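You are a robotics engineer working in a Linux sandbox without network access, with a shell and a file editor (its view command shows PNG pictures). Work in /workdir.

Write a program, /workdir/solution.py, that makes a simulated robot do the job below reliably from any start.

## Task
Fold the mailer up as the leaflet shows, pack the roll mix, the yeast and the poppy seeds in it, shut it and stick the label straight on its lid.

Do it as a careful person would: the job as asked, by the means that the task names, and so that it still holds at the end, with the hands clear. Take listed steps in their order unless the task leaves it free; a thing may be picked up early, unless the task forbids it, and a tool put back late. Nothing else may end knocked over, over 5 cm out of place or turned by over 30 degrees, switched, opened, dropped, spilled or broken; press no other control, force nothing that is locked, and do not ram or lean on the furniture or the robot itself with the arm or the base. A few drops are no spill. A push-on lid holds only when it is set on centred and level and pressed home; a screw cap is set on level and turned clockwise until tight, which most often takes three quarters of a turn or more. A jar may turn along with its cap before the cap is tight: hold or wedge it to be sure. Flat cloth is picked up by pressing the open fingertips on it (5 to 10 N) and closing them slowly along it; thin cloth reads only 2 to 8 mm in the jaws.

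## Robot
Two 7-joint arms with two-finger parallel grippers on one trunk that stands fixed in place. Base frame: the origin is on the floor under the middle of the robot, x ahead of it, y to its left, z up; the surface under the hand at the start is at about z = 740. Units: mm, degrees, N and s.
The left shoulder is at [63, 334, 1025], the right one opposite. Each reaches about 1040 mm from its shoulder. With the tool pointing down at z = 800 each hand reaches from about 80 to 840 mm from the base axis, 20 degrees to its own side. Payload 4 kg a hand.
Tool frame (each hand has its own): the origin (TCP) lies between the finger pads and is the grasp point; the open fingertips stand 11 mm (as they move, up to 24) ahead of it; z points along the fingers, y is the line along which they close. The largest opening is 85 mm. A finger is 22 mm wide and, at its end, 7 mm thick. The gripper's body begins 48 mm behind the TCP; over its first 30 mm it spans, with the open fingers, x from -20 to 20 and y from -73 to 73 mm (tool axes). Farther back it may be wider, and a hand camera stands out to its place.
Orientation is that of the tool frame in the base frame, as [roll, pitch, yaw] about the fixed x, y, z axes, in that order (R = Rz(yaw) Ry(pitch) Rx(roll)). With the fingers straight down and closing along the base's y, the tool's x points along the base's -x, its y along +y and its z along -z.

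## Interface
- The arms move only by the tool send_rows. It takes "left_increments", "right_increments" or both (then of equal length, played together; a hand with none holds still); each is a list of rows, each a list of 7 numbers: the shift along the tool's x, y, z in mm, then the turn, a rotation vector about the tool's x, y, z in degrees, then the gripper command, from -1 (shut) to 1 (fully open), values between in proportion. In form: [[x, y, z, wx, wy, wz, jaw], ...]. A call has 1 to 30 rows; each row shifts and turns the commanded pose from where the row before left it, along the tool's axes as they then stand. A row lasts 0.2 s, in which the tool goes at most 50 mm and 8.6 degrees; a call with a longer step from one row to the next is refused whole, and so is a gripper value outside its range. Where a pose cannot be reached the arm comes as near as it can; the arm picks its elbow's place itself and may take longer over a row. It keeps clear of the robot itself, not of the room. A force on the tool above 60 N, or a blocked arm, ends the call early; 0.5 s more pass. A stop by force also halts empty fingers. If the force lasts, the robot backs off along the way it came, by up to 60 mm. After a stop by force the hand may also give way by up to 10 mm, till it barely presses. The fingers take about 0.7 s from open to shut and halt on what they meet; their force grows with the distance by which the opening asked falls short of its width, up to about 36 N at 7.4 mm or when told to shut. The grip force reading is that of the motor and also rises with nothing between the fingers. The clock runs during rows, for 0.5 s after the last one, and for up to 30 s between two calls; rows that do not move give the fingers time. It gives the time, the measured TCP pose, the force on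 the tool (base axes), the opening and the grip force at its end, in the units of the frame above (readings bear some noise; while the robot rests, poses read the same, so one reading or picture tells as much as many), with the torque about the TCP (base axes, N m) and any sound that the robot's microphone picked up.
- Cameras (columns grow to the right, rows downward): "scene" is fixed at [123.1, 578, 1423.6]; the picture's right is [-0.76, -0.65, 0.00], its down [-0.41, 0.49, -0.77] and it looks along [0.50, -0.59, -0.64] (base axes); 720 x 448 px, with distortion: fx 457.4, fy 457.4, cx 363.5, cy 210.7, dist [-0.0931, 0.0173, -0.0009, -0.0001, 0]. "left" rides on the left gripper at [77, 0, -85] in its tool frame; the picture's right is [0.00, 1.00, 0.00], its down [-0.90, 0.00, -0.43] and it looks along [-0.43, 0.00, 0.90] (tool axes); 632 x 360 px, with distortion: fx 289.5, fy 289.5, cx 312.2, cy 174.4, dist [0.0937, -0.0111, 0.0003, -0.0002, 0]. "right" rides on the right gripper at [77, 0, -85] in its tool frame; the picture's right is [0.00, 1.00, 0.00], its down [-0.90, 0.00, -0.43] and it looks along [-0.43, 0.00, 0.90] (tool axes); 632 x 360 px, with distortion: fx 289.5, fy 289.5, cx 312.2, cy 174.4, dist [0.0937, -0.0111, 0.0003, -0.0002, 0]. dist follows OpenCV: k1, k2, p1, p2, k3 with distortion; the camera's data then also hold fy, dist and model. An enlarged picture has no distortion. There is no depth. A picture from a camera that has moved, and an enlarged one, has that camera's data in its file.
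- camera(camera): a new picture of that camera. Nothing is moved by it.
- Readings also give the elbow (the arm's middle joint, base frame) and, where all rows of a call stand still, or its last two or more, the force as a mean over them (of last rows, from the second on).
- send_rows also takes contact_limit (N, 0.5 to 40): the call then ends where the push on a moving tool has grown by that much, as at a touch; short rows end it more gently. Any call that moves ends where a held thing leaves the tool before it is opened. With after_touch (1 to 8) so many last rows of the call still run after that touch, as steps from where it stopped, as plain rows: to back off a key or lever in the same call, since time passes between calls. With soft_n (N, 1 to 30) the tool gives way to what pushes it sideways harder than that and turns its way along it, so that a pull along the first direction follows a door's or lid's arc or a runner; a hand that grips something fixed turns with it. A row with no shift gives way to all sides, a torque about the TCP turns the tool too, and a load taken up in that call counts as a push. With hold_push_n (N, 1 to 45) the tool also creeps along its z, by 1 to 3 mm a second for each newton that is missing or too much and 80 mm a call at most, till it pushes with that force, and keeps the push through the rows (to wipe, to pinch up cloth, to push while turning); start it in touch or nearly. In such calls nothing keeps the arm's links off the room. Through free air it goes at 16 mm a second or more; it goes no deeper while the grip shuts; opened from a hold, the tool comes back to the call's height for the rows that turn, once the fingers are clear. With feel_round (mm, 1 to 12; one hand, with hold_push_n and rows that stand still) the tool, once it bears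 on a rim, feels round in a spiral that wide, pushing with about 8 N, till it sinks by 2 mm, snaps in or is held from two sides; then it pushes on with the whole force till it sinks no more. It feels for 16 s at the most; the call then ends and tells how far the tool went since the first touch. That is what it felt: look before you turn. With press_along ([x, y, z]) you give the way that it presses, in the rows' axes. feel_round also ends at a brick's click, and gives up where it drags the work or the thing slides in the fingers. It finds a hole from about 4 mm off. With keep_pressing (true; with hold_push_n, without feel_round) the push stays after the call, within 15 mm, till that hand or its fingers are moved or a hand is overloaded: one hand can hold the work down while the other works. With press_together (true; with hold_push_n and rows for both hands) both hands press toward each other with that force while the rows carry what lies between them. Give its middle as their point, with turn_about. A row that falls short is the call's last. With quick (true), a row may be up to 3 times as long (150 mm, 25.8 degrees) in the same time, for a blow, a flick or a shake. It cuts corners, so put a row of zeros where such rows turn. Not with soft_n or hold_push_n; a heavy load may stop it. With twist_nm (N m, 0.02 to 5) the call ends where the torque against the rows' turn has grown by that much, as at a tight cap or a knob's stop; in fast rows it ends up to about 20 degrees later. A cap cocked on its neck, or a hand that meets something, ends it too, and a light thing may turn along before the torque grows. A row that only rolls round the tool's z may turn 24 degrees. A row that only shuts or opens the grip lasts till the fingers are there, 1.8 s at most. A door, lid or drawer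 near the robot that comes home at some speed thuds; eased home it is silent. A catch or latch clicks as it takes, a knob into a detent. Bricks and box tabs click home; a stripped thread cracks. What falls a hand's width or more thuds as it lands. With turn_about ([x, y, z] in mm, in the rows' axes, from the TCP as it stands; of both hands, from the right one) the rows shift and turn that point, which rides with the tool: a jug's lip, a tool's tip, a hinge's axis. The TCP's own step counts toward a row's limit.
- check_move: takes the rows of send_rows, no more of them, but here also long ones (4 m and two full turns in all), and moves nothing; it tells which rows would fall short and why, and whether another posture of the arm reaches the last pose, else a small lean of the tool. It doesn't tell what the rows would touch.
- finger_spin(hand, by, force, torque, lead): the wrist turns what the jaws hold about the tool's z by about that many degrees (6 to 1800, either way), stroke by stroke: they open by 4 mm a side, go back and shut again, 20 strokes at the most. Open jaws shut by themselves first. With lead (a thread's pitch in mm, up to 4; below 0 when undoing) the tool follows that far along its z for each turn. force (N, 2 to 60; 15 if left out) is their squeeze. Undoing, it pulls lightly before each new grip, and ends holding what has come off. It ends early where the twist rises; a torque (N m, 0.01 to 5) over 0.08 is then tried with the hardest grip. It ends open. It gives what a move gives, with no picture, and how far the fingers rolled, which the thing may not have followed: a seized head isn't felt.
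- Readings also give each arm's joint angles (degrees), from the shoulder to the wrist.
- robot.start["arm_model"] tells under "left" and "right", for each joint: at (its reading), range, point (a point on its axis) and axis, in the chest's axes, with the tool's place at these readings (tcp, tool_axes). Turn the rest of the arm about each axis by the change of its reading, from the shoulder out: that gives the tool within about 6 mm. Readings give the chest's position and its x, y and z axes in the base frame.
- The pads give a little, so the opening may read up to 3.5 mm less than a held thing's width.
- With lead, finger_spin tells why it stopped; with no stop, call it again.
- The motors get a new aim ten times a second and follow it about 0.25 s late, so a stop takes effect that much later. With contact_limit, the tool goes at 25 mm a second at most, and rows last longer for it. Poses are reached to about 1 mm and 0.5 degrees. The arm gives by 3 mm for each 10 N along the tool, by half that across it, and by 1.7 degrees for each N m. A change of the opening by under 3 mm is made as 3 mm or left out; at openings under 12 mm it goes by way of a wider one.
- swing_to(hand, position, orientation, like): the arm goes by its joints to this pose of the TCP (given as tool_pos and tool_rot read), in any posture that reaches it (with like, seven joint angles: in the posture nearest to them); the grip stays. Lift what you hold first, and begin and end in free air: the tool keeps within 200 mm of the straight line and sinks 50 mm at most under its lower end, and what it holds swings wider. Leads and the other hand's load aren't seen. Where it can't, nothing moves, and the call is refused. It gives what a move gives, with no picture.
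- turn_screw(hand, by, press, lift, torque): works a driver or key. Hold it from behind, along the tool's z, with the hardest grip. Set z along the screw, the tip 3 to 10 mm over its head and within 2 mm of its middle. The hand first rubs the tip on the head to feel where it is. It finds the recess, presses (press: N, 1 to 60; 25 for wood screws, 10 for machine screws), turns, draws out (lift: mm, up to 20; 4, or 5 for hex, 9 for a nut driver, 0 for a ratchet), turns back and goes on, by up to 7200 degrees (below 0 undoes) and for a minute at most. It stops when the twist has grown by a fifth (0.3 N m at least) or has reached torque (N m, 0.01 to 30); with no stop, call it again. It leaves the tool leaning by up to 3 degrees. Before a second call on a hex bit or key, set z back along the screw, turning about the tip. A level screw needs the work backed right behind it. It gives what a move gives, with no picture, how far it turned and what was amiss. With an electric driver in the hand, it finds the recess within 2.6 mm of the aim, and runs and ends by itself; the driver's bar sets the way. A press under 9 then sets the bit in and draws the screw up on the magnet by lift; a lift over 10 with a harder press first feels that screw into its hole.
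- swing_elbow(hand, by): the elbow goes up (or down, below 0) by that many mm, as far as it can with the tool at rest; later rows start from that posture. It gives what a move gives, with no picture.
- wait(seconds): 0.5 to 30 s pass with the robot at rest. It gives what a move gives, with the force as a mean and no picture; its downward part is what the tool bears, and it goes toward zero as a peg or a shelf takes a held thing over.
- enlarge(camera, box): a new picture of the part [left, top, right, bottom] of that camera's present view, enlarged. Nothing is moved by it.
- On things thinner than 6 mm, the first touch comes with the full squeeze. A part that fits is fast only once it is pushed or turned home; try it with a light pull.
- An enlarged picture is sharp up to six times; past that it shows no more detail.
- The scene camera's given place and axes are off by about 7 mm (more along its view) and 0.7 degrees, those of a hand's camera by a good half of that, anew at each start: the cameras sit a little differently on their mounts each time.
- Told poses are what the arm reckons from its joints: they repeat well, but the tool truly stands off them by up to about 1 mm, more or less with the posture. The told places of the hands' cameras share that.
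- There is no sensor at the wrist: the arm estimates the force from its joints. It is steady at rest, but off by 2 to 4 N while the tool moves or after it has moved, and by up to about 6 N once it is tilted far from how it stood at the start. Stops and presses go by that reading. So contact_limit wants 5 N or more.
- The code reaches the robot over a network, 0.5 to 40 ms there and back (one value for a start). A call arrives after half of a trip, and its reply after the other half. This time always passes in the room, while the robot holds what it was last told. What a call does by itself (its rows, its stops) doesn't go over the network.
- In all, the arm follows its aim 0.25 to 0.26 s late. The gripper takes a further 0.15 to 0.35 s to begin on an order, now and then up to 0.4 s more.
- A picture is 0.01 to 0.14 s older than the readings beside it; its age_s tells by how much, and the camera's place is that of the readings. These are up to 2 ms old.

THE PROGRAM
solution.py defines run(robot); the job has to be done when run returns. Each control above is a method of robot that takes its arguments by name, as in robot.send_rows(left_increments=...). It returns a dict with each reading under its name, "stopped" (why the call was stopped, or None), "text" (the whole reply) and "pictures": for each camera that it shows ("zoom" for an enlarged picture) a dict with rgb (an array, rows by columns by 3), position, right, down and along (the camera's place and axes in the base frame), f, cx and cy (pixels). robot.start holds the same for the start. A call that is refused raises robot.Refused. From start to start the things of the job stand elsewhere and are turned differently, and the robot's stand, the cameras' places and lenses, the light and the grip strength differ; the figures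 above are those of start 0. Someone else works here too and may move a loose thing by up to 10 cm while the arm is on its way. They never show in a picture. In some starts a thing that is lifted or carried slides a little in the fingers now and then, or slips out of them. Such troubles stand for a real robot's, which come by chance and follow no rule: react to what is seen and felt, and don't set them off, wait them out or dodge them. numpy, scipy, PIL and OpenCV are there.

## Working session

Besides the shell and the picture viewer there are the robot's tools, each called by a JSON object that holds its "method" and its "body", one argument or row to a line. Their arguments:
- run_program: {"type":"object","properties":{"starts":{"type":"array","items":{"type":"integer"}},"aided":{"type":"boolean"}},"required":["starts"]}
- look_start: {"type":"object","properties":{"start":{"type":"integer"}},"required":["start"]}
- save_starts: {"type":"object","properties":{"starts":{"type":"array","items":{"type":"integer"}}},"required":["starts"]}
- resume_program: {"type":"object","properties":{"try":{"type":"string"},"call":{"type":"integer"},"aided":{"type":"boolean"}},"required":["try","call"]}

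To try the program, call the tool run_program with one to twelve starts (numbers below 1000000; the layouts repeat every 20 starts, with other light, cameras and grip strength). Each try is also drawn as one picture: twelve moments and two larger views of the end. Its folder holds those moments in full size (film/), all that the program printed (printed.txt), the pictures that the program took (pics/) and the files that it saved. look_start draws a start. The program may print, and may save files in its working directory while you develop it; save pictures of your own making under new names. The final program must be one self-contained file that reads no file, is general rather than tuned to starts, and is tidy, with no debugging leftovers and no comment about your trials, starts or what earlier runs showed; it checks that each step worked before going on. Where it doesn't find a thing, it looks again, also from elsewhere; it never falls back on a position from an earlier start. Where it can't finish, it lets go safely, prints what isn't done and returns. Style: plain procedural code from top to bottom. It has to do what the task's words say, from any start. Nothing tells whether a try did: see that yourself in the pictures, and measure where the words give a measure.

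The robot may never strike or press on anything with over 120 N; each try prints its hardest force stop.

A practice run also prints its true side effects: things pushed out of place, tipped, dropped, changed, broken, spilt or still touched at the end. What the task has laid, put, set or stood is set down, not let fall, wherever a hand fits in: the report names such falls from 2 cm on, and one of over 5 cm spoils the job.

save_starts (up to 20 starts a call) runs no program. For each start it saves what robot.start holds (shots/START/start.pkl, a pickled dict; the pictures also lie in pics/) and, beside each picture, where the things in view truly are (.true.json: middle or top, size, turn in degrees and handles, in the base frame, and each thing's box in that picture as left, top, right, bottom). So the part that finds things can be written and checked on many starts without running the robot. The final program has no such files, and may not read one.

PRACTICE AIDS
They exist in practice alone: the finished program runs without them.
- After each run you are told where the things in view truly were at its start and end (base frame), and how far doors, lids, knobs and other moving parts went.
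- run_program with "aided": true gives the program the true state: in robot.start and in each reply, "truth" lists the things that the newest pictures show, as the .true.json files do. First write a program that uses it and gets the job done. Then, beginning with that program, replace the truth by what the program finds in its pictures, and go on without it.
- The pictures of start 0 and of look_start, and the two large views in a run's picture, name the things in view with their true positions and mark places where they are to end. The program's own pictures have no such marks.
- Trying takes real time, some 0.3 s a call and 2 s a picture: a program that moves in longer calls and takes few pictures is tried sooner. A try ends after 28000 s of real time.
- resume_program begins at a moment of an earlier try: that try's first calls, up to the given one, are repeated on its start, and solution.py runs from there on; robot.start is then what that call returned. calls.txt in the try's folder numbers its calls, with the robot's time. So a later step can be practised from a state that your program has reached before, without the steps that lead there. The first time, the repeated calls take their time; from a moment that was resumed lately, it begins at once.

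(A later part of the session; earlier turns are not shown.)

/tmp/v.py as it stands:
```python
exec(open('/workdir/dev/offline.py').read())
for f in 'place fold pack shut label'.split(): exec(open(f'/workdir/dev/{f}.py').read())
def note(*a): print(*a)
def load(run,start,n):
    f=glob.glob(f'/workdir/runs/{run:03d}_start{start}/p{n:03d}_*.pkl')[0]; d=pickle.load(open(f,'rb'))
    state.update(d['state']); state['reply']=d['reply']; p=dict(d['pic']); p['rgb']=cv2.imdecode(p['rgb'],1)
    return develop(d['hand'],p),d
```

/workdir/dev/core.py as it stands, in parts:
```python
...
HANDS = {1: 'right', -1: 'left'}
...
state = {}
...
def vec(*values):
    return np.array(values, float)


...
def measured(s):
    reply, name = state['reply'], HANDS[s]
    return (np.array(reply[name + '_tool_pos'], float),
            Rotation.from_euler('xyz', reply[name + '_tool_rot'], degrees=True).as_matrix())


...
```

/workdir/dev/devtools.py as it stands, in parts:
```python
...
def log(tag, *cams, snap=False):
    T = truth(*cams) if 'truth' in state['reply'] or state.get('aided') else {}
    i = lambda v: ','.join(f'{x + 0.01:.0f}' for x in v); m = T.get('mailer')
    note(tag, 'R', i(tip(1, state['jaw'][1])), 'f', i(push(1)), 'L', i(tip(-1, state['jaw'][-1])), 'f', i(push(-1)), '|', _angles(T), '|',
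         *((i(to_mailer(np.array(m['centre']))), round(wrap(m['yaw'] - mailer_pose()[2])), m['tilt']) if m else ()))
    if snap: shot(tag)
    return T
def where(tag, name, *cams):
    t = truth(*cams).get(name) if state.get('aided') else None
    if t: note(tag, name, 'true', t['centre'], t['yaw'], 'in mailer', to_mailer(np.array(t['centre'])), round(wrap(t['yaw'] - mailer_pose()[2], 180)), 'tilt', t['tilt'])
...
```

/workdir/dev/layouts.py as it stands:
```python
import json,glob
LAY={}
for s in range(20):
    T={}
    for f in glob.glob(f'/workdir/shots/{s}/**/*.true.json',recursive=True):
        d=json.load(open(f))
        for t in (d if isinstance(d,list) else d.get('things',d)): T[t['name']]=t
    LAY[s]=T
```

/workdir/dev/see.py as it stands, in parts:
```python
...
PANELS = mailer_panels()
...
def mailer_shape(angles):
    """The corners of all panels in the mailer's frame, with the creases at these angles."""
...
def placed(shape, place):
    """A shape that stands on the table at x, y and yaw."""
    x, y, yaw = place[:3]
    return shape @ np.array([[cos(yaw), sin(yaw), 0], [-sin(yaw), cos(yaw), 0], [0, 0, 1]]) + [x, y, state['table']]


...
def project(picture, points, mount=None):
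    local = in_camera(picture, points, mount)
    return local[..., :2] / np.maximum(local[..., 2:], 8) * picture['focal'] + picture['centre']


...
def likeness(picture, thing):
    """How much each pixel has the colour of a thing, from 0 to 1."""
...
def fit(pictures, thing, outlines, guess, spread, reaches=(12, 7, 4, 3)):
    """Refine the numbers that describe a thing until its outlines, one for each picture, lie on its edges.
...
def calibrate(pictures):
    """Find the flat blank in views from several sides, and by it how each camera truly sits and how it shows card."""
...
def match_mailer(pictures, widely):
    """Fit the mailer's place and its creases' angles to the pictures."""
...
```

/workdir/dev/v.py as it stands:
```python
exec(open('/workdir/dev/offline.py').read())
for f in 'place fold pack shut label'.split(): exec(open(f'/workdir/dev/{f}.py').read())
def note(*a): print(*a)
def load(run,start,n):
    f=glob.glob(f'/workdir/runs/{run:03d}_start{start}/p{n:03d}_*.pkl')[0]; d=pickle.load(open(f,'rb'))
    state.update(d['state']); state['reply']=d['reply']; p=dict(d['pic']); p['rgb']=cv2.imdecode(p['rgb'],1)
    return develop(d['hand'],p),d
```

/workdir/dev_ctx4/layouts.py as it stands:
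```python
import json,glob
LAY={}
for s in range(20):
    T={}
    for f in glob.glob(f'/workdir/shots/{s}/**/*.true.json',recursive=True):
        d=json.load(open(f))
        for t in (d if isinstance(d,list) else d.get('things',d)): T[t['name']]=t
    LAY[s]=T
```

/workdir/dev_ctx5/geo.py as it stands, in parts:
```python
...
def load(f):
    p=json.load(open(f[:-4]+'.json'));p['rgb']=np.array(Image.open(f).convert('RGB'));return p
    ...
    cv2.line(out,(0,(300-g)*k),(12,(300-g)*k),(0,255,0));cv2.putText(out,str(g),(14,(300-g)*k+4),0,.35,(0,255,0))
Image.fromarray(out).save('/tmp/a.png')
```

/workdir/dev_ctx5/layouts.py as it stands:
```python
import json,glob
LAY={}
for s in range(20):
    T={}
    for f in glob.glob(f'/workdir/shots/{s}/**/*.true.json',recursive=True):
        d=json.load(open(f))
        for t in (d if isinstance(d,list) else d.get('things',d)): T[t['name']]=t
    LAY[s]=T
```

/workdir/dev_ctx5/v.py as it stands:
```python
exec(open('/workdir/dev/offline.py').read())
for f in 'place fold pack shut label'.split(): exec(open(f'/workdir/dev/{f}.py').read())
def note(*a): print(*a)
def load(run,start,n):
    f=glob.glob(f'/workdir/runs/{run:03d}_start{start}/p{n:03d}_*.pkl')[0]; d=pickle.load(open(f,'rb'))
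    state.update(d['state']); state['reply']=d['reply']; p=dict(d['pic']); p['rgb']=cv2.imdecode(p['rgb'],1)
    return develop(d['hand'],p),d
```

```bash
cd /workdir; for s in 0 7 11 12 13 14 17 19; do echo "--- $s"; grep calibrate runs/054_start$s/log.txt | cut -c1-150; python3 - $s <<'E'
import re,sys,pickle,glob
s=sys.argv[1]; out={1:[],-1:[]}
for l in open(f'/workdir/runs/054_start{s}/log.txt'):
    m=re.match(r'\d+ look p(\d+) .*err \[(.*?)\]',l)
    if m:
        f=glob.glob(f'/workdir/runs/054_start{s}/p{int(m.group(1)):03d}_*')[0]; d=pickle.load(open(f,'rb'))
        if int(d['step'][:2])>1: out[d['hand']].append(d['step'][:2]+':'+','.join(f'{float(x):.0f}' for x in m.group(2).split()[:2]).replace('-0','0'))
for h in out: print(h,' '.join(out[h]))
E
done; sed -n '/== 05/,/== 08/p' runs/054_start0/log.txt | cut -c1-200
```

```text
--- 0
46 calibrate [494.9  43.2 -87.8  -0.2  -2.4   2.2  -0.1   0.2  -0.4  -1.   -0.9  -4.9   0.1  -0.4  -0.1] 0.93
1 02:0,-2 06:0,-2 06:0,-2 07:-2,-2 07:-1,-1 09:0,-1 09:0,-1 10:2,-2 10:1,-1 10:0,-3 10:0,-2 11:-1,-1 11:-1,-2 12:-1,-1 12:-1,-2 12:0,-2 12:0,-2
-1 02:-1,1 02:0,2 03:-1,3 03:-1,3 04:-1,2 04:0,2 05:0,2 05:0,2 06:-1,2 09:0,4 09:1,3 10:0,5
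--- 7
42 calibrate [ 509.  -125.2  -95.2    0.5   -2.8   12.5    0.3   -0.1   -0.3    3.1   -5.     5.4    0.2   -0.5    0.2] 0.92
1 02:0,-1 06:0,-1 06:1,-1 07:2,-2 07:-10,-2 09:0,-1 10:0,-3 10:1,-2 10:0,-2 10:0,-2 11:0,-2 11:0,-2 12:0,-2 12:0,-2 13:0,-2 14:0,-1 14:1,-2 15:1,-1 15:1,-1 16:1,-1 16:-1,-1 16:0,-2 16:0,-2 17:0,-2 17:1,-2
-1 02:-1,0 02:-1,0 03:0,0 03:0,0 04:-1,-1 04:0,0 05:-1,1 05:-1,0 06:0,0 09:0,-1 09:-1,0 10:0,-2 13:-1,-1 13:0,0 14:-1,0 16:-1,-1 17:0,-2 17:0,-2 18:-1,-1
--- 11
46 calibrate [ 477.1   65.8 -103.3   -3.    -1.6   -2.2   -0.4   -0.2   -0.2   -0.2    2.     2.3   -0.4   -0.     0.5] 0.90
1 02:0,-2 06:1,-3 06:1,-3 07:-1,-3 07:-12,-2 08:0,-3 09:3,-3 10:3,-3 10:1,-3 10:0,-2 10:0,-2 11:1,-2 11:0,-1 12:0,-2 12:0,-2 13:0,-2 14:1,-2 14:1,-2 15:1,-2 15:1,-1 16:1,-2 16:-3,-3 16:0,-3 16:-1,-2 17:0,-2 17:1,-2
-1 02:1,1 02:0,1 03:-1,1 03:-1,2 04:0,1 04:1,1 05:0,1 05:1,1 06:1,1 09:0,3 09:0,4 10:1,4 13:0,1 13:1,1 14:1,1 16:-1,0 17:1,3 17:1,3 18:1,3 19:1,3 19:21,3 19:2,4
--- 12
46 calibrate [ 374.4  234.4 -105.6   -1.1   -0.3    3.5   -0.2    0.     0.     2.6    0.9    0.3    0.     0.1   -0.3] 0.95
1 02:0,-2 06:0,-1 06:0,-2 07:1,-1 07:2,0 08:1,-1 09:0,-1 09:1,-1 09:1,-1 10:5,-2 10:1,-2 10:3,-2 10:1,-2 10:0,-2 10:0,-2 11:0,-2 11:0,-3 12:1,-2 12:0,-2 13:0,-2 14:0,-2 14:1,-2 15:1,-2 15:2,-2 16:1,-2 16:1,-1 17:0,-1 17:0,-1
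-1 02:0,-2 02:0,-1 03:1,0 03:1,1 04:0,-1 04:0,0 05:0,0 05:1,-1 06:1,-1 09:2,-1 09:1,15 09:2,-14 09:1,-1 10:2,0 13:1,-2 13:1,-1 14:0,-2 17:2,0 17:2,0 18:2,0 18:1,0 19:0,0
--- 13
41 calibrate [517.   38.  -89.1   1.1   0.3   3.5   0.2   0.1  -0.2  -1.4  -0.6  10.6  -0.2  -0.2  -0.1] 0.90
1 02:0,-2 06:0,-2 06:1,-2 07:0,-2 07:0,0 08:1,-2 09:0,-2 10:4,-1 10:0,-2 10:2,-3 10:0,-2 10:0,-2 10:0,-2 11:0,-2 11:0,-2 12:0,-2 12:0,-2 13:0,-2 14:0,-2 14:1,-2 15:1,-2 15:2,-2 16:0,-1 16:-1,-1 16:0,-1 16:1,-1 16:0,-1 16:1,-1
-1 02:0,0 02:0,-1 03:0,0 03:0,0 04:1,0 04:0,0 05:0,0 05:0,0 06:1,-1 09:1,0 09:1,0 10:0,1 13:0,0 13:1,0 14:1,0 16:0,-1 16:1,0
--- 14
42 calibrate [ 511.7 -154.6   18.3   -2.9   -0.     6.3   -0.1   -0.2   -0.1   -0.7    1.8   -6.9   -0.3   -0.     0.2] 0.96
1 02:0,0 06:0,0 06:0,0 07:0,1 07:7,-14 09:0,0 10:1,0 10:0,0 10:2,1 10:-1,0 10:-1,-1 10:-1,0 10:-1,-1
-1 02:1,1 02:1,1 03:0,0 03:0,0 04:1,0 04:0,1 05:0,1 05:2,1 06:2,1 09:0,3 09:0,3
--- 17
46 calibrate [ 517.3  137.6 -119.4   -0.8    0.3    1.8   -0.5   -0.3   -0.1    1.4   -2.     8.5    0.2    0.1    0.2] 0.95
1 02:0,-1 06:0,-2 06:0,-2 07:-2,0 07:-1,1 09:2,-1 10:2,1 10:0,0 10:2,0 10:0,0 10:0,0 10:0,0 10:0,0 10:0,0 11:0,0 11:0,0 12:0,0 12:0,0 13:-1,0 14:0,0 14:1,0 15:1,0 15:2,1 16:1,0 16:-1,0 16:0,0 16:0,1 17:0,1 17:0,0
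-1 02:0,2 02:1,2 03:1,3 03:1,3 04:0,2 04:0,2 05:0,2 05:0,2 06:0,2 09:2,2 09:2,2 10:2,3 13:1,2 13:0,2 14:0,2 16:0,2 17:2,2 17:2,3 18:2,4 18:1,3 19:-1,3
--- 19
41 calibrate [467.2 -36.2 -70.4  -2.    1.7   1.9  -0.3  -0.1  -0.3  -0.8  -0.5   5.3  -0.6  -0.3  -0.2] 0.96
1 02:2,-1 02:2,-1 06:1,-1 06:2,-1 07:1,-3 07:2,-2 09:1,0 10:5,1 10:1,0 10:3,0 10:2,0 10:2,0 10:1,-1 11:1,-1 11:1,-1 12:1,-1 12:2,-1 13:2,0 14:1,-1 14:1,0 15:1,0 15:0,0 16:1,-1 16:2,-1 16:2,-1 16:1,-1 17:1,-1 17:0,-1
-1 02:0,1 02:0,1 02:0,1 03:0,1 03:1,1 04:0,1 04:-1,1 05:-1,2 05:0,1 06:0,2 09:0,1 09:-1,18 09:-1,1 10:-1,1 13:0,1 13:0,1 14:0,1 16:0,1 17:-1,1 17:0,1 18:-2,0 19:-4,0
323 == 05fold_ears -1
330 look p22 m=0.95 at [504.  30. -90.] err [-0.4  2.3 -0.4] F=91~1/90 B=96~0/95 RBE=-35~6/-35 LBE=-36~1/? RFE=-25~10/-20 LFE=-20~1/?
338 ear R 190,0,3 f -1,1,-40 L -82,17,22 f 2,-2,1 | BW=91 LBE=122 LFE=-20 LWT=1 RFE=-20 | 2,0,2 0 0
356 ear R 190,0,3 f -1,1,-39 L -83,-17,23 f 3,-0,0 | FW=91 LBE=70 LFE=122 LIW=1 | 2,0,2 0 0
370 look p23 m=0.98 at [504.  30. -90.] err [-0.3  1.9 -0.3] F=88~1/87 B=89~0/88 RBE=-35~6/-35 LBE=70~19/? RFE=-25~10/-20 LFE=71~19/?
370 == 06fold_ears 1
371   ! ['stopped in row 3 (right hand): LEFT']
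383 look p24 m=0.96 at [504.  30. -90.] err [-0.6  2.  -0.4] F=88~1/87 B=89~0/88 RBE=-35~6/? RFE=-25~10/?
402 look p25 m=0.94 at [504.  30. -90.] err [-0.3 -1.7 -0.4] F=88~1/87 B=89~0/88 RBE=-37~1/? RFE=-20~1/?
410 ear R 83,17,23 f -2,-0,-0 L -49,-0,5 f 3,-2,-38 | BW=89 FW=87 LFE=70 RBE=119 | -2,0,1 0 0
429 ear R 83,-17,22 f -2,-1,-2 L -49,-0,5 f 3,-2,-37 | FW=92 RBE=69 RFE=119 | -2,0,1 0 0
441 look p26 m=0.91 at [504.  30. -90.] err [-0.1 -1.6 -0.5] F=89~1/88 B=89~0/88 RBE=70~20/69 RFE=71~19/69
441 == 07fold_side 1
462 look p27 m=0.94 at [504.  30. -90.] err [-2.  -1.7 -0.3] F=86~2/88 B=89~0/88
468 preload 10 short -2.0 [-13.4   1.2  -7.2]
470 flap R 139,1,55 f -6,-0,-8 L -49,2,5 f 10,-1,-39 | FW=87 RFE=69 RIW=60 RWT=8 | -2,2,1 0 0
482 pinched 2.9 R 161,0,30 f -2,-2,-1 L -49,2,5 f 3,-1,-38 | RIW=76 ROW=4 RWT=10 | -2,2,1 0 0
496 look p28 m=0.90 at [504.  30. -90.] err [-1.4 -0.9 -0.6] F=78~1/77 B=80~1/77 RIW=9~8/? ROW=49~2/? RWT=16~8/?
506 nudged R 152,0,255 f -1,-1,-1 L -48,1,5 f 4,-1,-36 | FW=89 RFE=85 | -1,1,1 1 0
512 roll R 81,0,55 f -2,-1,-4 L -48,1,5 f 4,-1,-35 | BW=87 FW=88 RFE=90 RIW=96 ROW=90 RWT=13 | -1,1,1 1 0
516 gap 19.2 R 89,-0,31 f 10,-1,-4 L -48,1,5 f 3,-1,-35 | RIW=137 RWT=21 | -1,1,1 1 0
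518   ! ['stopped in row 4 (right hand): LEFT']
527   ! ['stopped in row 2 (right hand): LEFT']
528   ! ['heard: click, click']
530   ! ['stopped in row 2 (right hand): LEFT']
533 down 9 -6 10.0 R 94,31,12 f -5,8,-36 L -49,3,6 f 3,-3,-38 | RIW=91 | 1,4,1 2 0
536 up R 95,0,110 f -1,0,-0 L -49,3,6 f 3,-2,-38 | ROW=90 RWT=89 | 1,4,1 2 0
536 == 08make_room_on_left
```

```bash
cd /workdir; ls runs/054_start0 | grep -v pkl | head -20; ls runs/054_start0/pics | head -3; ls runs/054_start0/pics | wc -l; grep -n "6[23][0-9]\.[0-9]" runs/054_start0/calls.txt | head -8 | cut -c1-400; echo; echo "--- 14"; sed -n '/== 10/,$p' runs/054_start14/log.txt | cut -c1-250 | grep -v "find p" | head -24;  echo "--- 17"; sed -n '/== 10/,/== 11/p' runs/054_start17/log.txt | cut -c1-250 | grep -E '!|FAIL|failed'; echo "--- 0";  sed -n '/== 12/,$p' runs/054_start0/log.txt | cut -c1-250 | head -14
```

```text
calls.txt
film
film.png
log.txt
pics
printed.txt
s01_failed.png
s02_failed.png
s03_failed.png
s04_failed.png
solution.py
000_left.json
000_left.png
000_right.json
208
347:347 620.1 s send_rows
348:348 621.0 s send_rows
349:349 624.8 s send_rows
350:350 626.3 s send_rows
351:351 627.2 s send_rows
352:352 628.5 s send_rows
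353:353 628.5 s camera
354:354 630.2 s send_rows

--- 14
678 == 10pack roll mix
685 look p44 BAD m=0.90 at [417. -46. -88.] err [ 0.6 -0.2 -0.4] F=89~4/89 B=89~1/?
687 look p45 m=0.92 at [417. -46. -88.] err [-0.2  0.1 -0.8] F=90~1/89 B=89~0/89
719 between 0
722 grip roll mix -245 51.1 12.4
728 look p49 BAD m=0.92 at [417. -46. -88.] err [ 1.9  0.7 -1.3] F=90~4/? B=89~1/?
730 look p50 m=0.95 at [417. -46. -88.] err [-0.9  0.1 -0.5] F=90~1/? B=89~0/?
737 laid R 214,-19,240 f -1,3,-2 L -25,2,23 f -2,-1,-1 | FW=89 L=-1 TF=1 | 0,1,1 0 0
742   ! ['left hand out of reach, approached as far as the arm can: row 2 (row 2: joint 6, 7 at its end (1 is at the shoulder); short by 8.0']
742 FAILED ['File "solution.py", line 131, in move_both', 'File "solution.py", line 116, in send', 'File "solution.py", line 21, in check', 'raise Failed(trouble)', '<run_path>.Failed: an arm was stopped: out of reach']
742 failed R 214,-19,240 f -1,2,-2 L -26,37,268 f -2,-2,0 | BW=89 | 0,1,1 0 0
758 look p51 BAD m=1.00 at [417. -46. -88.] err [-1.4 -0.6 -1.2] F=90~4/89 B=88~2/?
760 look p52 m=0.92 at [417. -46. -88.] err [-0.9  0.1 -0.6] F=91~1/89 B=89~0/89
765   ! ['left hand out of reach, approached as far as the arm can: row 8 (row 8: joint 6, 7 at its end (1 is at the shoulder); short by 9.0']
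765 FAILED ['File "solution.py", line 131, in move_both', 'File "solution.py", line 116, in send', 'File "solution.py", line 21, in check', 'raise Failed(trouble)', '<run_path>.Failed: an arm was stopped: out of reach']
765 failed R 214,-21,241 f -0,2,-1 L -34,40,275 f -2,-1,-1 |  | 0,1,1 1 0
779 look p53 m=0.98 at [417. -46. -88.] err [-0.8 -0.8 -0.7] F=92~1/89 B=89~4/?
783   ! ['left hand out of reach, approached as far as the arm can: row 8 (row 8: joint 6, 7 at its end (1 is at the shoulder); short by 8.0']
783 FAILED ['File "solution.py", line 131, in move_both', 'File "solution.py", line 116, in send', 'File "solution.py", line 21, in check', 'raise Failed(trouble)', '<run_path>.Failed: an arm was stopped: out of reach']
783 failed R 215,-21,242 f -2,1,-1 L -34,41,279 f -2,-1,-0 |  | -1,1,1 1 0
--- 17
718   ! ['swing -1 sw 20 margin -180']
726   ! ['left hand out of reach, approached as far as the arm can: row 6 (row 6: joint 4 at its end (1 is at the shoulder); short by 10.0 m']
726 FAILED ['File "solution.py", line 131, in move_both', 'File "solution.py", line 116, in send', 'File "solution.py", line 21, in check', 'raise Failed(trouble)', '<run_path>.Failed: an arm was stopped: out of reach']
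726 failed R 214,-19,241 f 1,-2,-0 L -73,212,240 f 3,-1,0 |  | -0,0,1 0 0
808   ! ['stopped in row 3 (right hand): LEFT']
--- 0
827 == 12pack poppy seeds
834 look p52 m=0.69 at [507.   7. -89.] err [-0.6 -1.2 -0.3] F=93~1/90 B=89~2/88
838 find p53 poppy seeds [640.5 272.4  63.5] s=0.91 m=1.00 d=0.7 err [0.5 2.4] -0 z10 tilt 0
861 find p54 poppy seeds [642.9 270.   63.8] s=0.93 m=0.62 d=0.3 err [2.9 0. ] -0 z10 tilt 0
866 between 0
868 grip poppy seeds -206 59.5 7.0
874 look p56 m=0.71 at [507.   7. -89.] err [-0.7 -1.5 -0.2] F=93~1/? B=89~1/?
881 laid R 215,-20,247 f -0,-0,1 L 21,-23,10 f -0,-3,-1 |  | -1,1,1 0 0
888   ! ['left hand out of reach, approached as far as the arm can: row 2 (row 2: joint 6, 7 at its end (1 is at the shoulder); short by 21.']
888 FAILED ['File "solution.py", line 131, in move_both', 'File "solution.py", line 116, in send', 'File "solution.py", line 21, in check', 'raise Failed(trouble)', '<run_path>.Failed: an arm was stopped: out of reach']
888 failed R 215,-20,247 f -0,-1,-1 L 21,0,264 f 2,-3,-0 | TF=1 | -1,1,1 0 0
905 look p57 m=0.74 at [507.   7. -89.] err [-0.3 -1.8 -0.2] F=93~1/90 B=89~1/?
909   ! ['left hand out of reach, approached as far as the arm can: row 10 (row 10: joint 6, 7 at its end (1 is at the shoulder); short by 2']
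909 FAILED ['File "solution.py", line 131, in move_both', 'File "solution.py", line 116, in send', 'File "solution.py", line 21, in check', 'raise Failed(trouble)', '<run_path>.Failed: an arm was stopped: out of reach']
```

```bash
cd /workdir; for s in 7 11 12 17 19; do echo "--- $s"; sed -n '/== 18/,$p' runs/054_start$s/log.txt | grep -v -E "look p|find p|LEFT'|FAILED" | cut -c1-220 | head -14; done
```

```text
--- 7
1206 == 18lay_label
1229 heading 40 0.22517427154809866
1237   ! ['swing 1 sw 20 margin 3']
1247 lifted label true [563.0, -454.0, 887.0] -51.0 in mailer [522.5  13.3 147. ] 40 tilt 28
1262 hanging [-1.5 -0.8 -0.3 -0.7 -2.7  1.3] m=0.90
1262 hang label true [564.0, 51.0, 854.0] -87.0 in mailer [ 17.6   5.5 114. ] 4 tilt 29
1267 laid label true [559.0, 48.0, 808.0] -90.0 in mailer [20.7  0.6 68. ] 1 tilt 5
1287   ! ['right hand out of reach, approached as far as the arm can: row 2 (row 2: joint 4, 7 at its end (1 is at the shoulder); short by 12']
1287 failed R 77,-68,99 f -1,2,-0 L -327,-165,266 f 0,-1,2 |  | -0,1,1 -1 0
1290   ! ['right hand out of reach, approached as far as the arm can: row 2 (row 2: joint 4, 5, 7 at its end (1 is at the shoulder); short by']
1295   ! ['right hand out of reach, approached as far as the arm can: row 1 (row 1: joint 4, 5, 7 at its end (1 is at the shoulder); short by']
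1295 failed R 75,-68,105 f -1,3,0 L -327,-164,266 f -0,-1,2 |  | -0,1,1 -1 0
1298   ! ['right hand out of reach, approached as far as the arm can: row 2 (row 2: joint 4, 5, 7 at its end (1 is at the shoulder); short by']
1303   ! ['right hand out of reach, approached as far as the arm can: row 1 (row 1: joint 4, 5 at its end (1 is at the shoulder); short by 34']
--- 11
1275 == 18lay_label
1297 heading 65 12.0
1318 lifted label true [506.0, -206.0, 887.0] -90.0 in mailer [404.6 -77.4 147. ] -3 tilt 28
1330 hanging [-5.6 -2.1 -0.7 -0.3 -1.5  0.7] m=0.95
1330 hang label true [566.0, 187.0, 854.0] -83.0 in mailer [ 15.6   4.7 114. ] 4 tilt 28
1334 hanging [-0.1  0.4  0.1 -0.3 -1.1  0.7] m=0.97
1334 hang label true [568.0, 182.0, 854.0] -82.0 in mailer [ 20.7   6.5 114. ] 5 tilt 28
1339 laid label true [564.0, 179.0, 810.0] -85.0 in mailer [23.5  2.3 70. ] 2 tilt 10
1366 == 19press_label
1372   ! ["stopped in row 7 (left hand): the force on the tool changed by as much as was asked; the commanded pose now lies on the row's line"]
1377   ! ["stopped in row 7 (left hand): the force on the tool changed by as much as was asked; the commanded pose now lies on the row's line"]
1382   ! ["stopped in row 7 (left hand): the force on the tool changed by as much as was asked; the commanded pose now lies on the row's line"]
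1387   ! ["stopped in row 8 (left hand): the force on the tool changed by as much as was asked; the commanded pose now lies on the row's line"]
1392   ! ["stopped in row 8 (left hand): the force on the tool changed by as much as was asked; the commanded pose now lies on the row's line"]
--- 12
1323 == 18lay_label
1351 heading 65 12.0
1370 lifted label true [502.0, -231.0, 887.0] -60.0 in mailer [405.1 -83.1 147. ] 27 tilt 28
1383 hanging [-1.3  1.1 -1.  -0.3 -1.1  0.3] m=0.95
1383 hang label true [568.0, 161.0, 853.0] -83.0 in mailer [ 17.4   4.7 113. ] 4 tilt 28
1388 laid label true [566.0, 159.0, 811.0] -87.0 in mailer [19.3  2.6 71. ] 0 tilt 10
1417 == 19press_label
1424   ! ["stopped in row 8 (left hand): the force on the tool changed by as much as was asked; the commanded pose now lies on the row's line"]
1429   ! ["stopped in row 8 (left hand): the force on the tool changed by as much as was asked; the commanded pose now lies on the row's line"]
1434   ! ["stopped in row 8 (left hand): the force on the tool changed by as much as was asked; the commanded pose now lies on the row's line"]
1439   ! ["stopped in row 8 (left hand): the force on the tool changed by as much as was asked; the commanded pose now lies on the row's line"]
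1444   ! ["stopped in row 8 (left hand): the force on the tool changed by as much as was asked; the commanded pose now lies on the row's line"]
1449   ! ["stopped in row 7 (left hand): the force on the tool changed by as much as was asked; the commanded pose now lies on the row's line"]
1454   ! ["stopped in row 8 (left hand): the force on the tool changed by as much as was asked; the commanded pose now lies on the row's line"]
--- 17
1242 == 18lay_label
1268 heading 65 12.0
1287 lifted label true [740.0, -304.0, 887.0] -99.0 in mailer [407. 172. 147.] -10 tilt 28
1300 hanging [-4.7  0.6 -1.  -0.2 -1.2  0.3] m=0.95
1300 hang label true [569.0, 84.0, 854.0] -86.0 in mailer [ 17.1   5.4 114. ] 3 tilt 28
1303 hanging [-0.1  0.2 -0.1 -0.3 -1.3  0.6] m=0.93
1303 hang label true [568.0, 80.0, 854.0] -85.0 in mailer [ 21.1   4.4 114. ] 4 tilt 28
1308 laid label true [565.0, 78.0, 810.0] -88.0 in mailer [23.1  1.3 70. ] 1 tilt 10
1335 == 19press_label
1342   ! ["stopped in row 7 (left hand): the force on the tool changed by as much as was asked; the commanded pose now lies on the row's line"]
1347   ! ["stopped in row 8 (left hand): the force on the tool changed by as much as was asked; the commanded pose now lies on the row's line"]
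1352   ! ["stopped in row 7 (left hand): the force on the tool changed by as much as was asked; the commanded pose now lies on the row's line"]
1357   ! ["stopped in row 8 (left hand): the force on the tool changed by as much as was asked; the commanded pose now lies on the row's line"]
1362   ! ["stopped in row 8 (left hand): the force on the tool changed by as much as was asked; the commanded pose now lies on the row's line"]
--- 19
1221 == 18lay_label
1244 heading 55 6.3988795771173415
1252   ! ['swing 1 sw 20 margin 7']
1261 lifted label true [650.0, -354.0, 888.0] -58.0 in mailer [426.   90.8 148. ] 32 tilt 28
1275 hanging [-0.4 -3.   0.  -0.1 -0.9  0.7] m=0.90
1275 hang label true [560.0, 55.0, 854.0] -86.0 in mailer [ 16.5   3.2 114. ] 4 tilt 29
1278 hanging [-0.4  0.2 -0.  -0.2 -1.1  0.8] m=0.91
1278 hang label true [563.0, 55.0, 854.0] -86.0 in mailer [ 16.5   6.2 114. ] 4 tilt 29
1283 laid label true [560.0, 51.0, 810.0] -89.0 in mailer [20.5  3.2 70. ] 1 tilt 9
1310 == 19press_label
1316   ! ["stopped in row 8 (left hand): the force on the tool changed by as much as was asked; the commanded pose now lies on the row's line"]
1321   ! ["stopped in row 7 (left hand): the force on the tool changed by as much as was asked; the commanded pose now lies on the row's line"]
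1326   ! ["stopped in row 7 (left hand): the force on the tool changed by as much as was asked; the commanded pose now lies on the row's line"]
1332   ! ["stopped in row 7 (left hand): the force on the tool changed by as much as was asked; the commanded pose now lies on the row's line"]
```

```bash
cd /workdir; python3 - <<'E'
import pickle,glob,numpy as np
np.set_printoptions(suppress=True,precision=0,linewidth=200)
def show(s,ns,h):
    for n in ns:
        for f in glob.glob(f'/workdir/runs/054_start{s}/p{n:03d}_*'):
            r=pickle.load(open(f,'rb'))['reply']
            print(s,n,round(r['time']),np.array(r[h+'_tool_pos']),np.array(r[h+'_tool_rot']),np.array(r[h+'_joint angles']))
show(14,range(44,53),'left'); show(0,range(52,58),'left'); show(17,range(38,46),'left')
E
grep -E "find p|look p" runs/054_start17/log.txt | sed -n '/^69\|^70\|^71\|^72\|^73/p' | cut -c1-150; cat runs/054_start14/printed.txt | head -5; cat dev/dry.py
```

```text
14 44 685 [ 400.  281. 1030.] [-180.    0. -177.] [-31.  10. -45. 102.   7.  71. 161.]
14 45 687 [ 400.  281. 1030.] [-180.    0. -177.] [-31.  10. -45. 102.   7.  71. 161.]
14 46 694 [ 650.  205. 1030.] [-180.    0. -177.] [ -1.  47. -36.  44.  26.  94. 153.]
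14 47 715 [607. 209. 855.] [-180.   15.  114.] [ 26.  43.  36.  89. -47.  57. -86.]
14 48 719 [608. 208. 780.] [-180.   15.  115.] [ 24.  50.  31.  92. -53.  48. -80.]
14 49 728 [408. 244. 820.] [-180.   15. -179.] [  55.   30.   50.  136.  -67.   21. -130.]
14 50 730 [408. 244. 820.] [-180.   15. -179.] [  55.   30.   50.  136.  -67.   21. -130.]
14 51 758 [ 401.  285. 1029.] [-180.    0. -179.] [  68.   46.  113.  105.  -42.   95. -133.]
14 52 760 [ 401.  285. 1029.] [-180.    0. -179.] [  68.   46.  113.  105.  -42.   95. -133.]
0 52 834 [ 400.  335. 1031.] [ 180.    0. -179.] [-61.  30. -90. 102.  30.  80. 145.]
0 53 838 [ 680.  271. 1030.] [ 180.    0. -179.] [ -9.  56. -62.  36.  49. 103. 156.]
0 54 861 [636. 274. 842.] [-180.   15.  154.] [  23.   43.   35.   92.  -45.   45. -121.]
0 55 866 [638. 272. 766.] [-180.   15.  154.] [  20.   50.   28.   94.  -51.   36. -115.]
0 56 874 [473. 295. 806.] [ 180.   15. -179.] [  31.   32.   34.  127.  -61.   19. -128.]
0 57 905 [ 401.  335. 1031.] [ 180.    0. -179.] [  60.   45.  113.  105.  -41.   95. -124.]
17 38 706 [ 557.   46. 1030.] [ 180.    0. -180.] [  58.   60.   98.   57.  -68.  112. -175.]
17 39 723 [728.  98. 855.] [-180.   15.   88.] [   2.   70.  -47.   35.   30.   79. -113.]
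17 40 745 [ 399.  350. 1029.] [180.   0.  88.] [ -59.   16.  -69.  102.   16.   73. -103.]
17 41 748 [ 399.  350. 1029.] [180.   0.  88.] [ -59.   16.  -69.  102.   16.   73. -103.]
17 42 755 [ 646.  109. 1030.] [180.   0.  88.] [   9.   53.  -46.   34.   36.  100. -122.]
17 43 760 [ 514.  240. 1030.] [180.   0.  88.] [ -23.   33.  -58.   81.   28.   82. -123.]
17 44 771 [ 399.  350. 1029.] [180.   0.  88.] [ -59.   16.  -69.  102.   16.   73. -103.]
17 45 801 [ 514.  171. 1005.] [-180.    0. -178.] [-15.  39. -63.  80.  34.  81. 130.]
73 look p8 m=0.83 at [ 517.  136. -119.] err [-0.5  0.1 -0.2]
693 look p37 m=0.86 at [515.  21. -90.] err [-0.3 -0.   0.4] F=91~1/89 B=88~0/89
706 find p38 roll mix [897.4  54.5 -91.6] s=0.67 m=0.48 d=1.5 err [381.4   9.5] 87 z19 tilt 0
723 find p39 roll mix [894.8  27.  -39.7] s=0.57 m=0.20 d=1.6 err [378.8 -18. ] -41 z19 tilt 0
Could not pack the roll mix: an arm was stopped: out of reach.
Could not pack the roll mix: an arm was stopped: out of reach.
Could not pack the roll mix: an arm was stopped: out of reach.
Not done: pack the roll mix; pack the yeast; pack the poppy seeds; fold the left wing; fold the right wing; fold the tuck flap; shut the lid; bring the box into place for the label; lay the label on the lid; press the label on straight.
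import sys,os,pickle,warnings; os.chdir('/tmp')
src=open('/workdir/solution.py').read(); exec(src); exec(open('/workdir/dev/layouts.py').read())
class Fake:
    class Refused(Exception): pass
    def __init__(r,start): r.start=dict(start); r.rep={k:v for k,v in start.items() if k!='pictures'}; r.rep.update(stopped=None,text='heard: click click')
    def put(r,n,p,R):
        r.rep=dict(r.rep); r.rep[n+'_tool_pos']=p; r.rep[n+'_tool_rot']=Rotation.from_matrix(R).as_euler('xyz',degrees=True)
    def send_rows(r,**k):
        for s,n in HANDS.items():
            p,R=state['aim'][s]
            for row in k[n+'_increments']:
                assert np.linalg.norm(row[:3])<=50 and np.linalg.norm(row[3:6])<=8.6 and -1<=row[6]<=1
                p=p+R@row[:3]; R=R@Rotation.from_rotvec(row[3:6],degrees=True).as_matrix()
                if any(row[:6]) and (row is k[n+'_increments'][-1] or np.random.rand()<.25):
                    m=best_swivel(s,[(p,R)])[1]; key=(_D['step'],n[0]); REACH[key]=min(REACH.get(key,99),m)
            r.put(n,p,R); r.rep[n+'_gripper_width']=state['jaw'][s]+2.8
        r.rep['time']+=len(k['left_increments'])*.2+.5; return r.rep
    def swing_to(r,hand,position,like,orientation):
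        r.put(hand,np.array(position),Rotation.from_euler('xyz',orientation,degrees=True).as_matrix()); r.rep['time']+=6; return r.rep
def go(n,files):
    global photograph,look,press_down,push,log,where,note,find_pack,find_label,REACH,keep
    REACH={}; S=pickle.load(open(f'/workdir/shots/{n}/start.pkl','rb')); begin(Fake(S)); _D['poses']=[]
    out=[]; note=lambda *a: out.append(' '.join(map(str,a))) if a[0] in('goal','edge','heading','grip') else None
    log=where=lambda *a,**k:None; look=lambda *a:True; press_down=lambda *a:None; push=lambda s:vec(9*-s,9,-9)
    find_pack,find_label=FP,FL
    V=list(files)
    def photograph(s):
        if not V: return None
        reply,pic=V.pop([v[0] for v in V].index(s))[1:]; keepr=state['reply']; state['reply']=reply; p=develop(s,pic); state['reply']=keepr; return p
    global hanging_label,label_on_lid,agreement
    agreement=lambda p,n,sol: -np.linalg.norm(sol[0,[0,2]].mean(0)[:2]-state['packs'][n][:2])
    hanging_label=lambda c: vec(0,0,0)
    def label_on_lid(): return vec(22,2,0) if any(o.startswith('heading') for o in out) else None
    def fp(name,*a):
        p=state['packs'][name]
        return vec(*p[:2],-90*(name!='roll mix')) if in_tray(name) else p
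    for _,f,*args in STEPS:
        _D['step']=f.__name__+''.join(map(str,args)); f(*args)
        if f is survey:
            find_pack=fp; find_label=lambda *a: state['feeder']
    print(n,round(state['reply']['time']),' | '.join(o[:24] for o in out if o[:4]!='grip')); print('    ',{k:round(max(v,-99)) for k,v in REACH.items() if v<3})
FP,FL=find_pack,find_label
def files052(n):
    V=pickle.load(open(f'/workdir/runs/052_start{n}/views.pkl','rb')); out=[]
    for i in range(0,6,2):
        r={}
        for v in V[i:i+2]: h=HANDS[v[1]]; r.update({h+'_tool_pos':v[4][0],h+'_tool_rot':Rotation.from_matrix(v[4][1]).as_euler('xyz',degrees=True),h+'_gripper_width':85})
        out+=[(v[1],r,v[2]) for v in V[i:i+2]]
    return out
if __name__=='__main__':
    for n in map(int,sys.argv[1:]): go(n,files052(n))
```

```bash
cd /workdir; python3 - <<'E'
import re,glob,numpy as np
rows=[]
for f in glob.glob('runs/05[34]_start*/log.txt'):
    for l in open(f):
        m=re.match(r'\d+ find p(\d+) (.*?) \[(.*?)\] s=(\S+) m=(\S+) d=(\S+) ?(?:err \[(.*?)\] (\S+) z(\S+) tilt (\S+))?',l)
        if m:
            e=np.hypot(*map(float,m.group(7).split())) if m.group(7) else None
            rows.append((f[5:-8],int(m.group(1)),m.group(2),float(m.group(4)),float(m.group(5)),float(m.group(6)),e,m.group(8),m.group(9),m.group(10)))
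print(len(rows))
for r in rows:
    ok=r[3]>.5 and r[4]>.25 and r[3]+r[4]>1.05 and r[5]<3
    good=r[6] is not None and r[6]<6
    if r[0].startswith('054') and (ok!=good or (good and r[3]+r[4]<1.3)): print(ok,r[:6],None if r[6] is None else round(r[6]),r[7:])
E
cat > /tmp/t.py <<'E'
exec(open('/workdir/dev/v.py').read())
found_note=lambda *a:print(*a)
p,d=load(54,17,38)
im=np.hstack([p['rgb'].astype(np.uint8),np.repeat((likeness(p,'roll mix')*255).astype(np.uint8)[...,None],3,2)])
cv2.imwrite('/tmp/a.png',im[...,::-1])
E
python3 /tmp/t.py
```

```text
187
True ('054_start17', 38, 'roll mix', 0.67, 0.48, 1.5) 382 ('87', '19', '0')
True ('054_start17', 43, 'roll mix', 0.76, 0.48, 1.0) 1 ('0', '19', '0')
True ('054_start17', 47, 'roll mix', 0.64, 0.7, 0.6) 7 ('-1', '19', '0')
True ('054_start12', 60, 'roll mix', 0.69, 0.78, 0.6) 9 ('-0', '19', '0')
```

View /tmp/a.png

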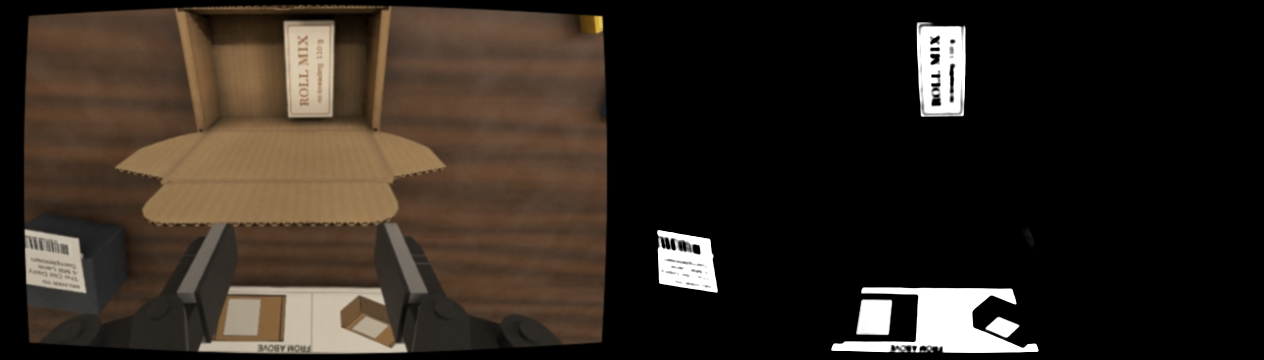

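```bash
cd /workdir; grep -h -E "^[0-9]+ (label|end label)" runs/054_start*/log.txt | cut -c1-120; cat > /tmp/t.py <<'E'
exec(open('/workdir/dev/v.py').read())
np.set_printoptions(suppress=True,precision=1,linewidth=200)
import sys
blank=mailer_shape({})
for s in (0,7,11,13,14,17):
    P=[];TR=[]
    for f in sorted(glob.glob(f'/workdir/runs/054_start{s}/p0*_0[012]*.pkl')):
        n=int(f.split('/')[-1][1:4]); p,d=load(54,s,n)
        if 'mailer' in d['truth'] and not any(abs(t.get('now',0))>3 for t in d['truth'].values()):
            m=d['truth']['mailer']; P.append(p); TR.append(vec(*m['centre'][:2],m['yaw']))
    cal=dict(state['mount'])
    for p in P: p.pop('card',None)
    for h in (1,-1):
        I=[i for i,p in enumerate(P) if p['hand']==h]
        v,d,m=fit([P[i] for i in I],'card',lambda v:[project(P[i],placed(blank,TR[i]),v) for i in I],cal[h],[5,5,8,1,1,1],(10,7,4,3,3))
        print(s,h,len(I),'cal',cal[h],'best',v,round(m,2), 'z',[round(P[i]['position'][2]-740) for i in I][:8])
E
python3 /tmp/t.py
```

```text
1426 label [24.7  1.8  1.4]
1426 end label true [565.0, 177.0, 799.0] -85.0 in mailer [26.5  2.1 59. ] 1 tilt 2
1472 label [23.1  4.3  1. ]
1472 end label true [565.0, 156.0, 799.0] -86.0 in mailer [22.4  2.4 59. ] 1 tilt 2
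1392 label [23.9  5.1  2.3]
1392 end label true [565.0, 75.0, 799.0] -87.0 in mailer [26.3  3.5 59. ] 2 tilt 2
1365 label [23.4  4.2  1.1]
1365 end label true [560.0, 49.0, 799.0] -89.0 in mailer [22.5  4.3 59. ] 1 tilt 2
0 1 6 cal [-0.2 -2.4  2.2 -0.1  0.2 -0.4] best [-0.1 -0.8  3.6  0.   0.1 -0.1] 0.82 z [450, 449, 449, 266, 329, 350]
0 -1 10 cal [-1.  -0.9 -4.9  0.1 -0.4 -0.1] best [-1.4 -3.2 -5.2 -0.3 -0.3 -0.2] 0.75 z [450, 450, 450, 375, 164, 89, 375, 266]
7 1 6 cal [ 0.5 -2.8 12.5  0.3 -0.1 -0.3] best [ 0.4 -1.2 12.   0.5 -0.2 -0.5] 0.89 z [449, 450, 450, 265, 328, 350]
7 -1 10 cal [ 3.1 -5.   5.4  0.2 -0.5  0.2] best [ 4.2 -5.2  5.3  0.2 -0.6  0.2] 0.9 z [450, 450, 450, 375, 164, 89, 376, 266]
11 1 6 cal [-3.  -1.6 -2.2 -0.4 -0.2 -0.2] best [-2.8  2.8 -0.2  0.1 -0.3 -0.3] 0.85 z [450, 449, 450, 266, 328, 350]
11 -1 14 cal [-0.2  2.   2.3 -0.4 -0.   0.5] best [-2.9  0.6  2.  -0.6  0.1  0.6] 0.88 z [450, 450, 450, 374, 178, 102, 375, 375]
13 1 6 cal [ 1.1  0.3  3.5  0.2  0.1 -0.2] best [ 0.9  4.6  4.2  0.7  0.1 -0.3] 0.88 z [450, 450, 450, 265, 329, 350]
13 -1 14 cal [-1.4 -0.6 10.6 -0.2 -0.2 -0.1] best [-3.  -3.  10.7 -0.4  0.  -0.2] 0.91 z [449, 450, 450, 375, 178, 102, 374, 374]
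14 1 12 cal [-2.9 -0.   6.3 -0.1 -0.2 -0.1] best [-4.8  0.4  5.4 -0.   0.  -0.1] 0.9 z [450, 449, 450, 265, 327, 265, 328, 266]
14 -1 13 cal [-0.7  1.8 -6.9 -0.3 -0.   0.2] best [-2.5  3.8 -7.6 -0.1  0.1  0.2] 0.84 z [449, 449, 449, 374, 264, 328, 265, 327]
17 1 6 cal [-0.8  0.3  1.8 -0.5 -0.3 -0.1] best [-3.6  2.1  3.  -0.3  0.  -0.1] 0.92 z [449, 450, 449, 266, 328, 350]
17 -1 6 cal [ 1.4 -2.   8.5  0.2  0.1  0.2] best [ 0.2  0.7  9.1  0.5  0.2 -0. ] 0.89 z [450, 450, 450, 266, 330, 350]
```

```bash
cd /workdir; cat > /tmp/t.py <<'E'
exec(open('/workdir/dev/v.py').read())
np.set_printoptions(suppress=True,precision=1,linewidth=200)
import sys
B={0:([-0.1,-0.8,3.6,0,0.1,-0.1],[-1.4,-3.2,-5.2,-0.3,-0.3,-0.2]),11:([-2.8,2.8,-0.2,0.1,-0.3,-0.3],[-2.9,0.6,2,-0.6,0.1,0.6]),17:([-3.6,2.1,3,-0.3,0,-0.1],[0.2,0.7,9.1,0.5,0.2,0])}
for s in (0,11,17):
    out=[]
    for f in sorted(glob.glob(f'/workdir/runs/054_start{s}/p0*_0[2-9]*.pkl')):
        n=int(f.split('/')[-1][1:4]); r=[]
        for best in (0,1):
            p,d=load(54,s,n)
            if 'mailer' not in d['truth'] or d['step'][:2] in ('08','04','05'): break
            if best: state['mount']={1:vec(*B[s][0]),-1:vec(*B[s][1])}
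            m=d['truth']['mailer']; match_mailer([p],False); r.append(state['fit'][0][:2]-m['centre'][:2])
        if r: print(s,n,d['step'][:2],p['hand'],round(np.degrees(np.arctan2(*measured(p['hand'])[1][1::-1,0]))),*r)
E
python3 /tmp/t.py
```

```text
0 15 02 1 -90 [-0.2 -2. ] [ 0.3 -0.8]
0 16 02 -1 90 [-0.8  1.4] [-0.4  1.2]
0 17 02 -1 90 [-0.1  1.5] [0.6 1.4]
0 18 03 -1 0 [-1.4  3. ] [-1.2  3. ]
0 19 03 -1 0 [-1.2  3. ] [-0.8  3. ]
0 24 06 -1 90 [-0.6  2. ] [-0.3  2. ]
0 25 06 1 -90 [-0.3 -1.7] [ 0.5 -0.3]
0 26 06 1 -91 [-0.1 -1.6] [ 0.5 -0.3]
0 27 07 1 179 [-2.  -1.7] [ 0.2 -1.8]
0 28 07 1 180 [-1.4 -0.9] [ 0.5 -1.2]
0 32 09 1 -91 [-0.1 -0.9] [0.5 0.2]
0 33 09 -1 179 [0.2 4.1] [0.6 4. ]
0 34 09 1 -89 [ 0.5 -0.6] [1.2 0.6]
0 35 09 -1 -179 [0.6 3.4] [0.9 3.2]
11 19 02 1 -92 [ 0.4 -2.5] [ 0.6 -0.6]
11 20 02 -1 88 [0.8 1.1] [-0.7  1.2]
11 21 02 -1 88 [0.4 0.7] [-1.1  1. ]
11 22 03 -1 -2 [-0.8  1. ] [-0.6  2.5]
11 23 03 -1 -2 [-1.   1.7] [-0.9  3. ]
11 28 06 -1 88 [1.3 1. ] [-0.6  1.4]
11 29 06 1 -92 [ 0.6 -3.1] [ 0.9 -1.1]
11 30 06 1 -93 [ 0.9 -3.3] [ 1.2 -1.2]
11 31 07 1 177 [-1.3 -3.1] [ 0.4 -3.5]
11 32 07 1 177 [-12.1  -2.3] [ 1.5 -2.8]
11 37 09 1 -93 [ 2.8 -2.6] [-0.1 -0.7]
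11 38 09 -1 177 [0.2 3.1] [-0.4  1.4]
11 39 09 -1 -179 [0.5 3.6] [ 0.5 19.4]
17 11 02 1 -90 [-0.3 -1.1] [-0.1 -0.3]
17 12 02 -1 90 [0.1 1.7] [-0.   0.9]
17 13 02 -1 90 [1.  1.6] [0.5 0.9]
17 14 03 -1 0 [0.6 2.8] [0.3 3.4]
17 15 03 -1 0 [0.9 2.8] [0.7 3.3]
17 20 06 -1 89 [0.1 1.6] [-0.1  0.8]
17 21 06 1 -91 [ 0.1 -1.6] [ 0.6 -0.5]
17 22 06 1 -91 [-0.4 -1.6] [ 0.4 -0.5]
17 23 07 1 179 [-2.1 -0.3] [-0.8 -1.5]
17 24 07 1 179 [-1.4  0.9] [-0.8 -1.9]
17 28 09 1 -91 [ 1.7 -1. ] [ 2.4 -0.1]
17 29 09 -1 179 [1.9 2. ] [3.1 1.3]
17 30 09 -1 -179 [1.9 1.8] [3.1 1.2]
```

```bash
cd /workdir; cat > /tmp/t.py <<'E'
exec(open('/workdir/dev/v.py').read())
np.set_printoptions(suppress=True,precision=1,linewidth=200)
import sys
note=lambda *a:None
fe=find_edges
def find_edges(*a):
    m,n,d,c=fe(*a); return m,n,d-BIAS,c
BIAS=float(sys.argv[1]); L=float(sys.argv[2])
for k in PANELS:
    if 'inner' in k: c=PANELS[k][3]; c[:,0]=np.where(abs(c[:,0])>218,np.sign(c[:,0])*L,c[:,0])
E={}
for s in (0,7,11,12,13,14,17,19):
    P=[load(54,s,n)[0] for n in range(1,7)]
    state['mount']={h:np.zeros(6) for h in HANDS}; state['card']={h:vec(.22,.36) for h in HANDS}
    calibrate(P); M=dict(state['mount'])
    for f in sorted(glob.glob(f'/workdir/runs/054_start{s}/p0*_*.pkl')):
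        n=int(f.split('/')[-1][1:4]); st=f.split('/')[-1][5:7]
        if st not in ('02','03','06','07','09','13','14','15'): continue
        p,d=load(54,s,n)
        if 'mailer' not in d['truth']: continue
        state['mount']=M
        m=d['truth']['mailer']; match_mailer([p],False); e=state['fit'][0][:2]-m['centre'][:2]
        if np.hypot(*e)<7: E.setdefault((p['hand'],st),[]).append([*e,state['fit'][2]])
print(BIAS,L)
for h in (1,-1): print(h,*[f"{k[1]}:{np.mean(v,0)[0]:.1f},{np.mean(v,0)[1]:.1f}~{np.std(v,0)[:2].max():.1f}" for k,v in sorted(E.items()) if k[0]==h])
print('rms',np.sqrt((np.vstack(list(E.values()))[:,:2]**2).mean(0)).round(2).tolist(),'m',np.vstack(list(E.values()))[:,2].mean().round(3))
E
export OMP_NUM_THREADS=1; (python3 /tmp/t.py 0 218.3 > /tmp/o1 & python3 /tmp/t.py 0.5 219.3 > /tmp/o2; wait); cat /tmp/o1 /tmp/o2
```

```text
0.0 218.3
1 02:0.3,-1.3~0.8 06:0.4,-1.5~0.8 07:-0.1,-1.1~1.5 09:0.8,-1.0~0.9 13:0.2,-1.3~1.0 14:0.7,-1.3~0.9 15:1.1,-1.0~1.0
-1 02:0.0,0.6~1.0 03:-0.0,1.2~1.1 06:0.5,0.7~0.9 09:0.5,1.5~1.6 13:0.5,0.2~1.2 14:0.2,0.2~1.1
rms [0.92, 1.56] m 0.935
0.5 219.3
1 02:0.2,-0.4~1.0 06:-0.1,-0.4~0.8 07:0.5,0.3~1.2 09:0.1,-0.2~0.9 13:0.0,-0.7~1.0 14:0.2,-0.7~1.0 15:0.6,-0.6~1.1
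-1 02:0.2,-0.2~1.1 03:0.2,0.5~1.0 06:0.0,-0.1~1.1 09:0.6,0.3~1.9 13:0.1,-0.3~1.2 14:0.2,-0.2~1.1
rms [0.85, 1.22] m 0.944
```

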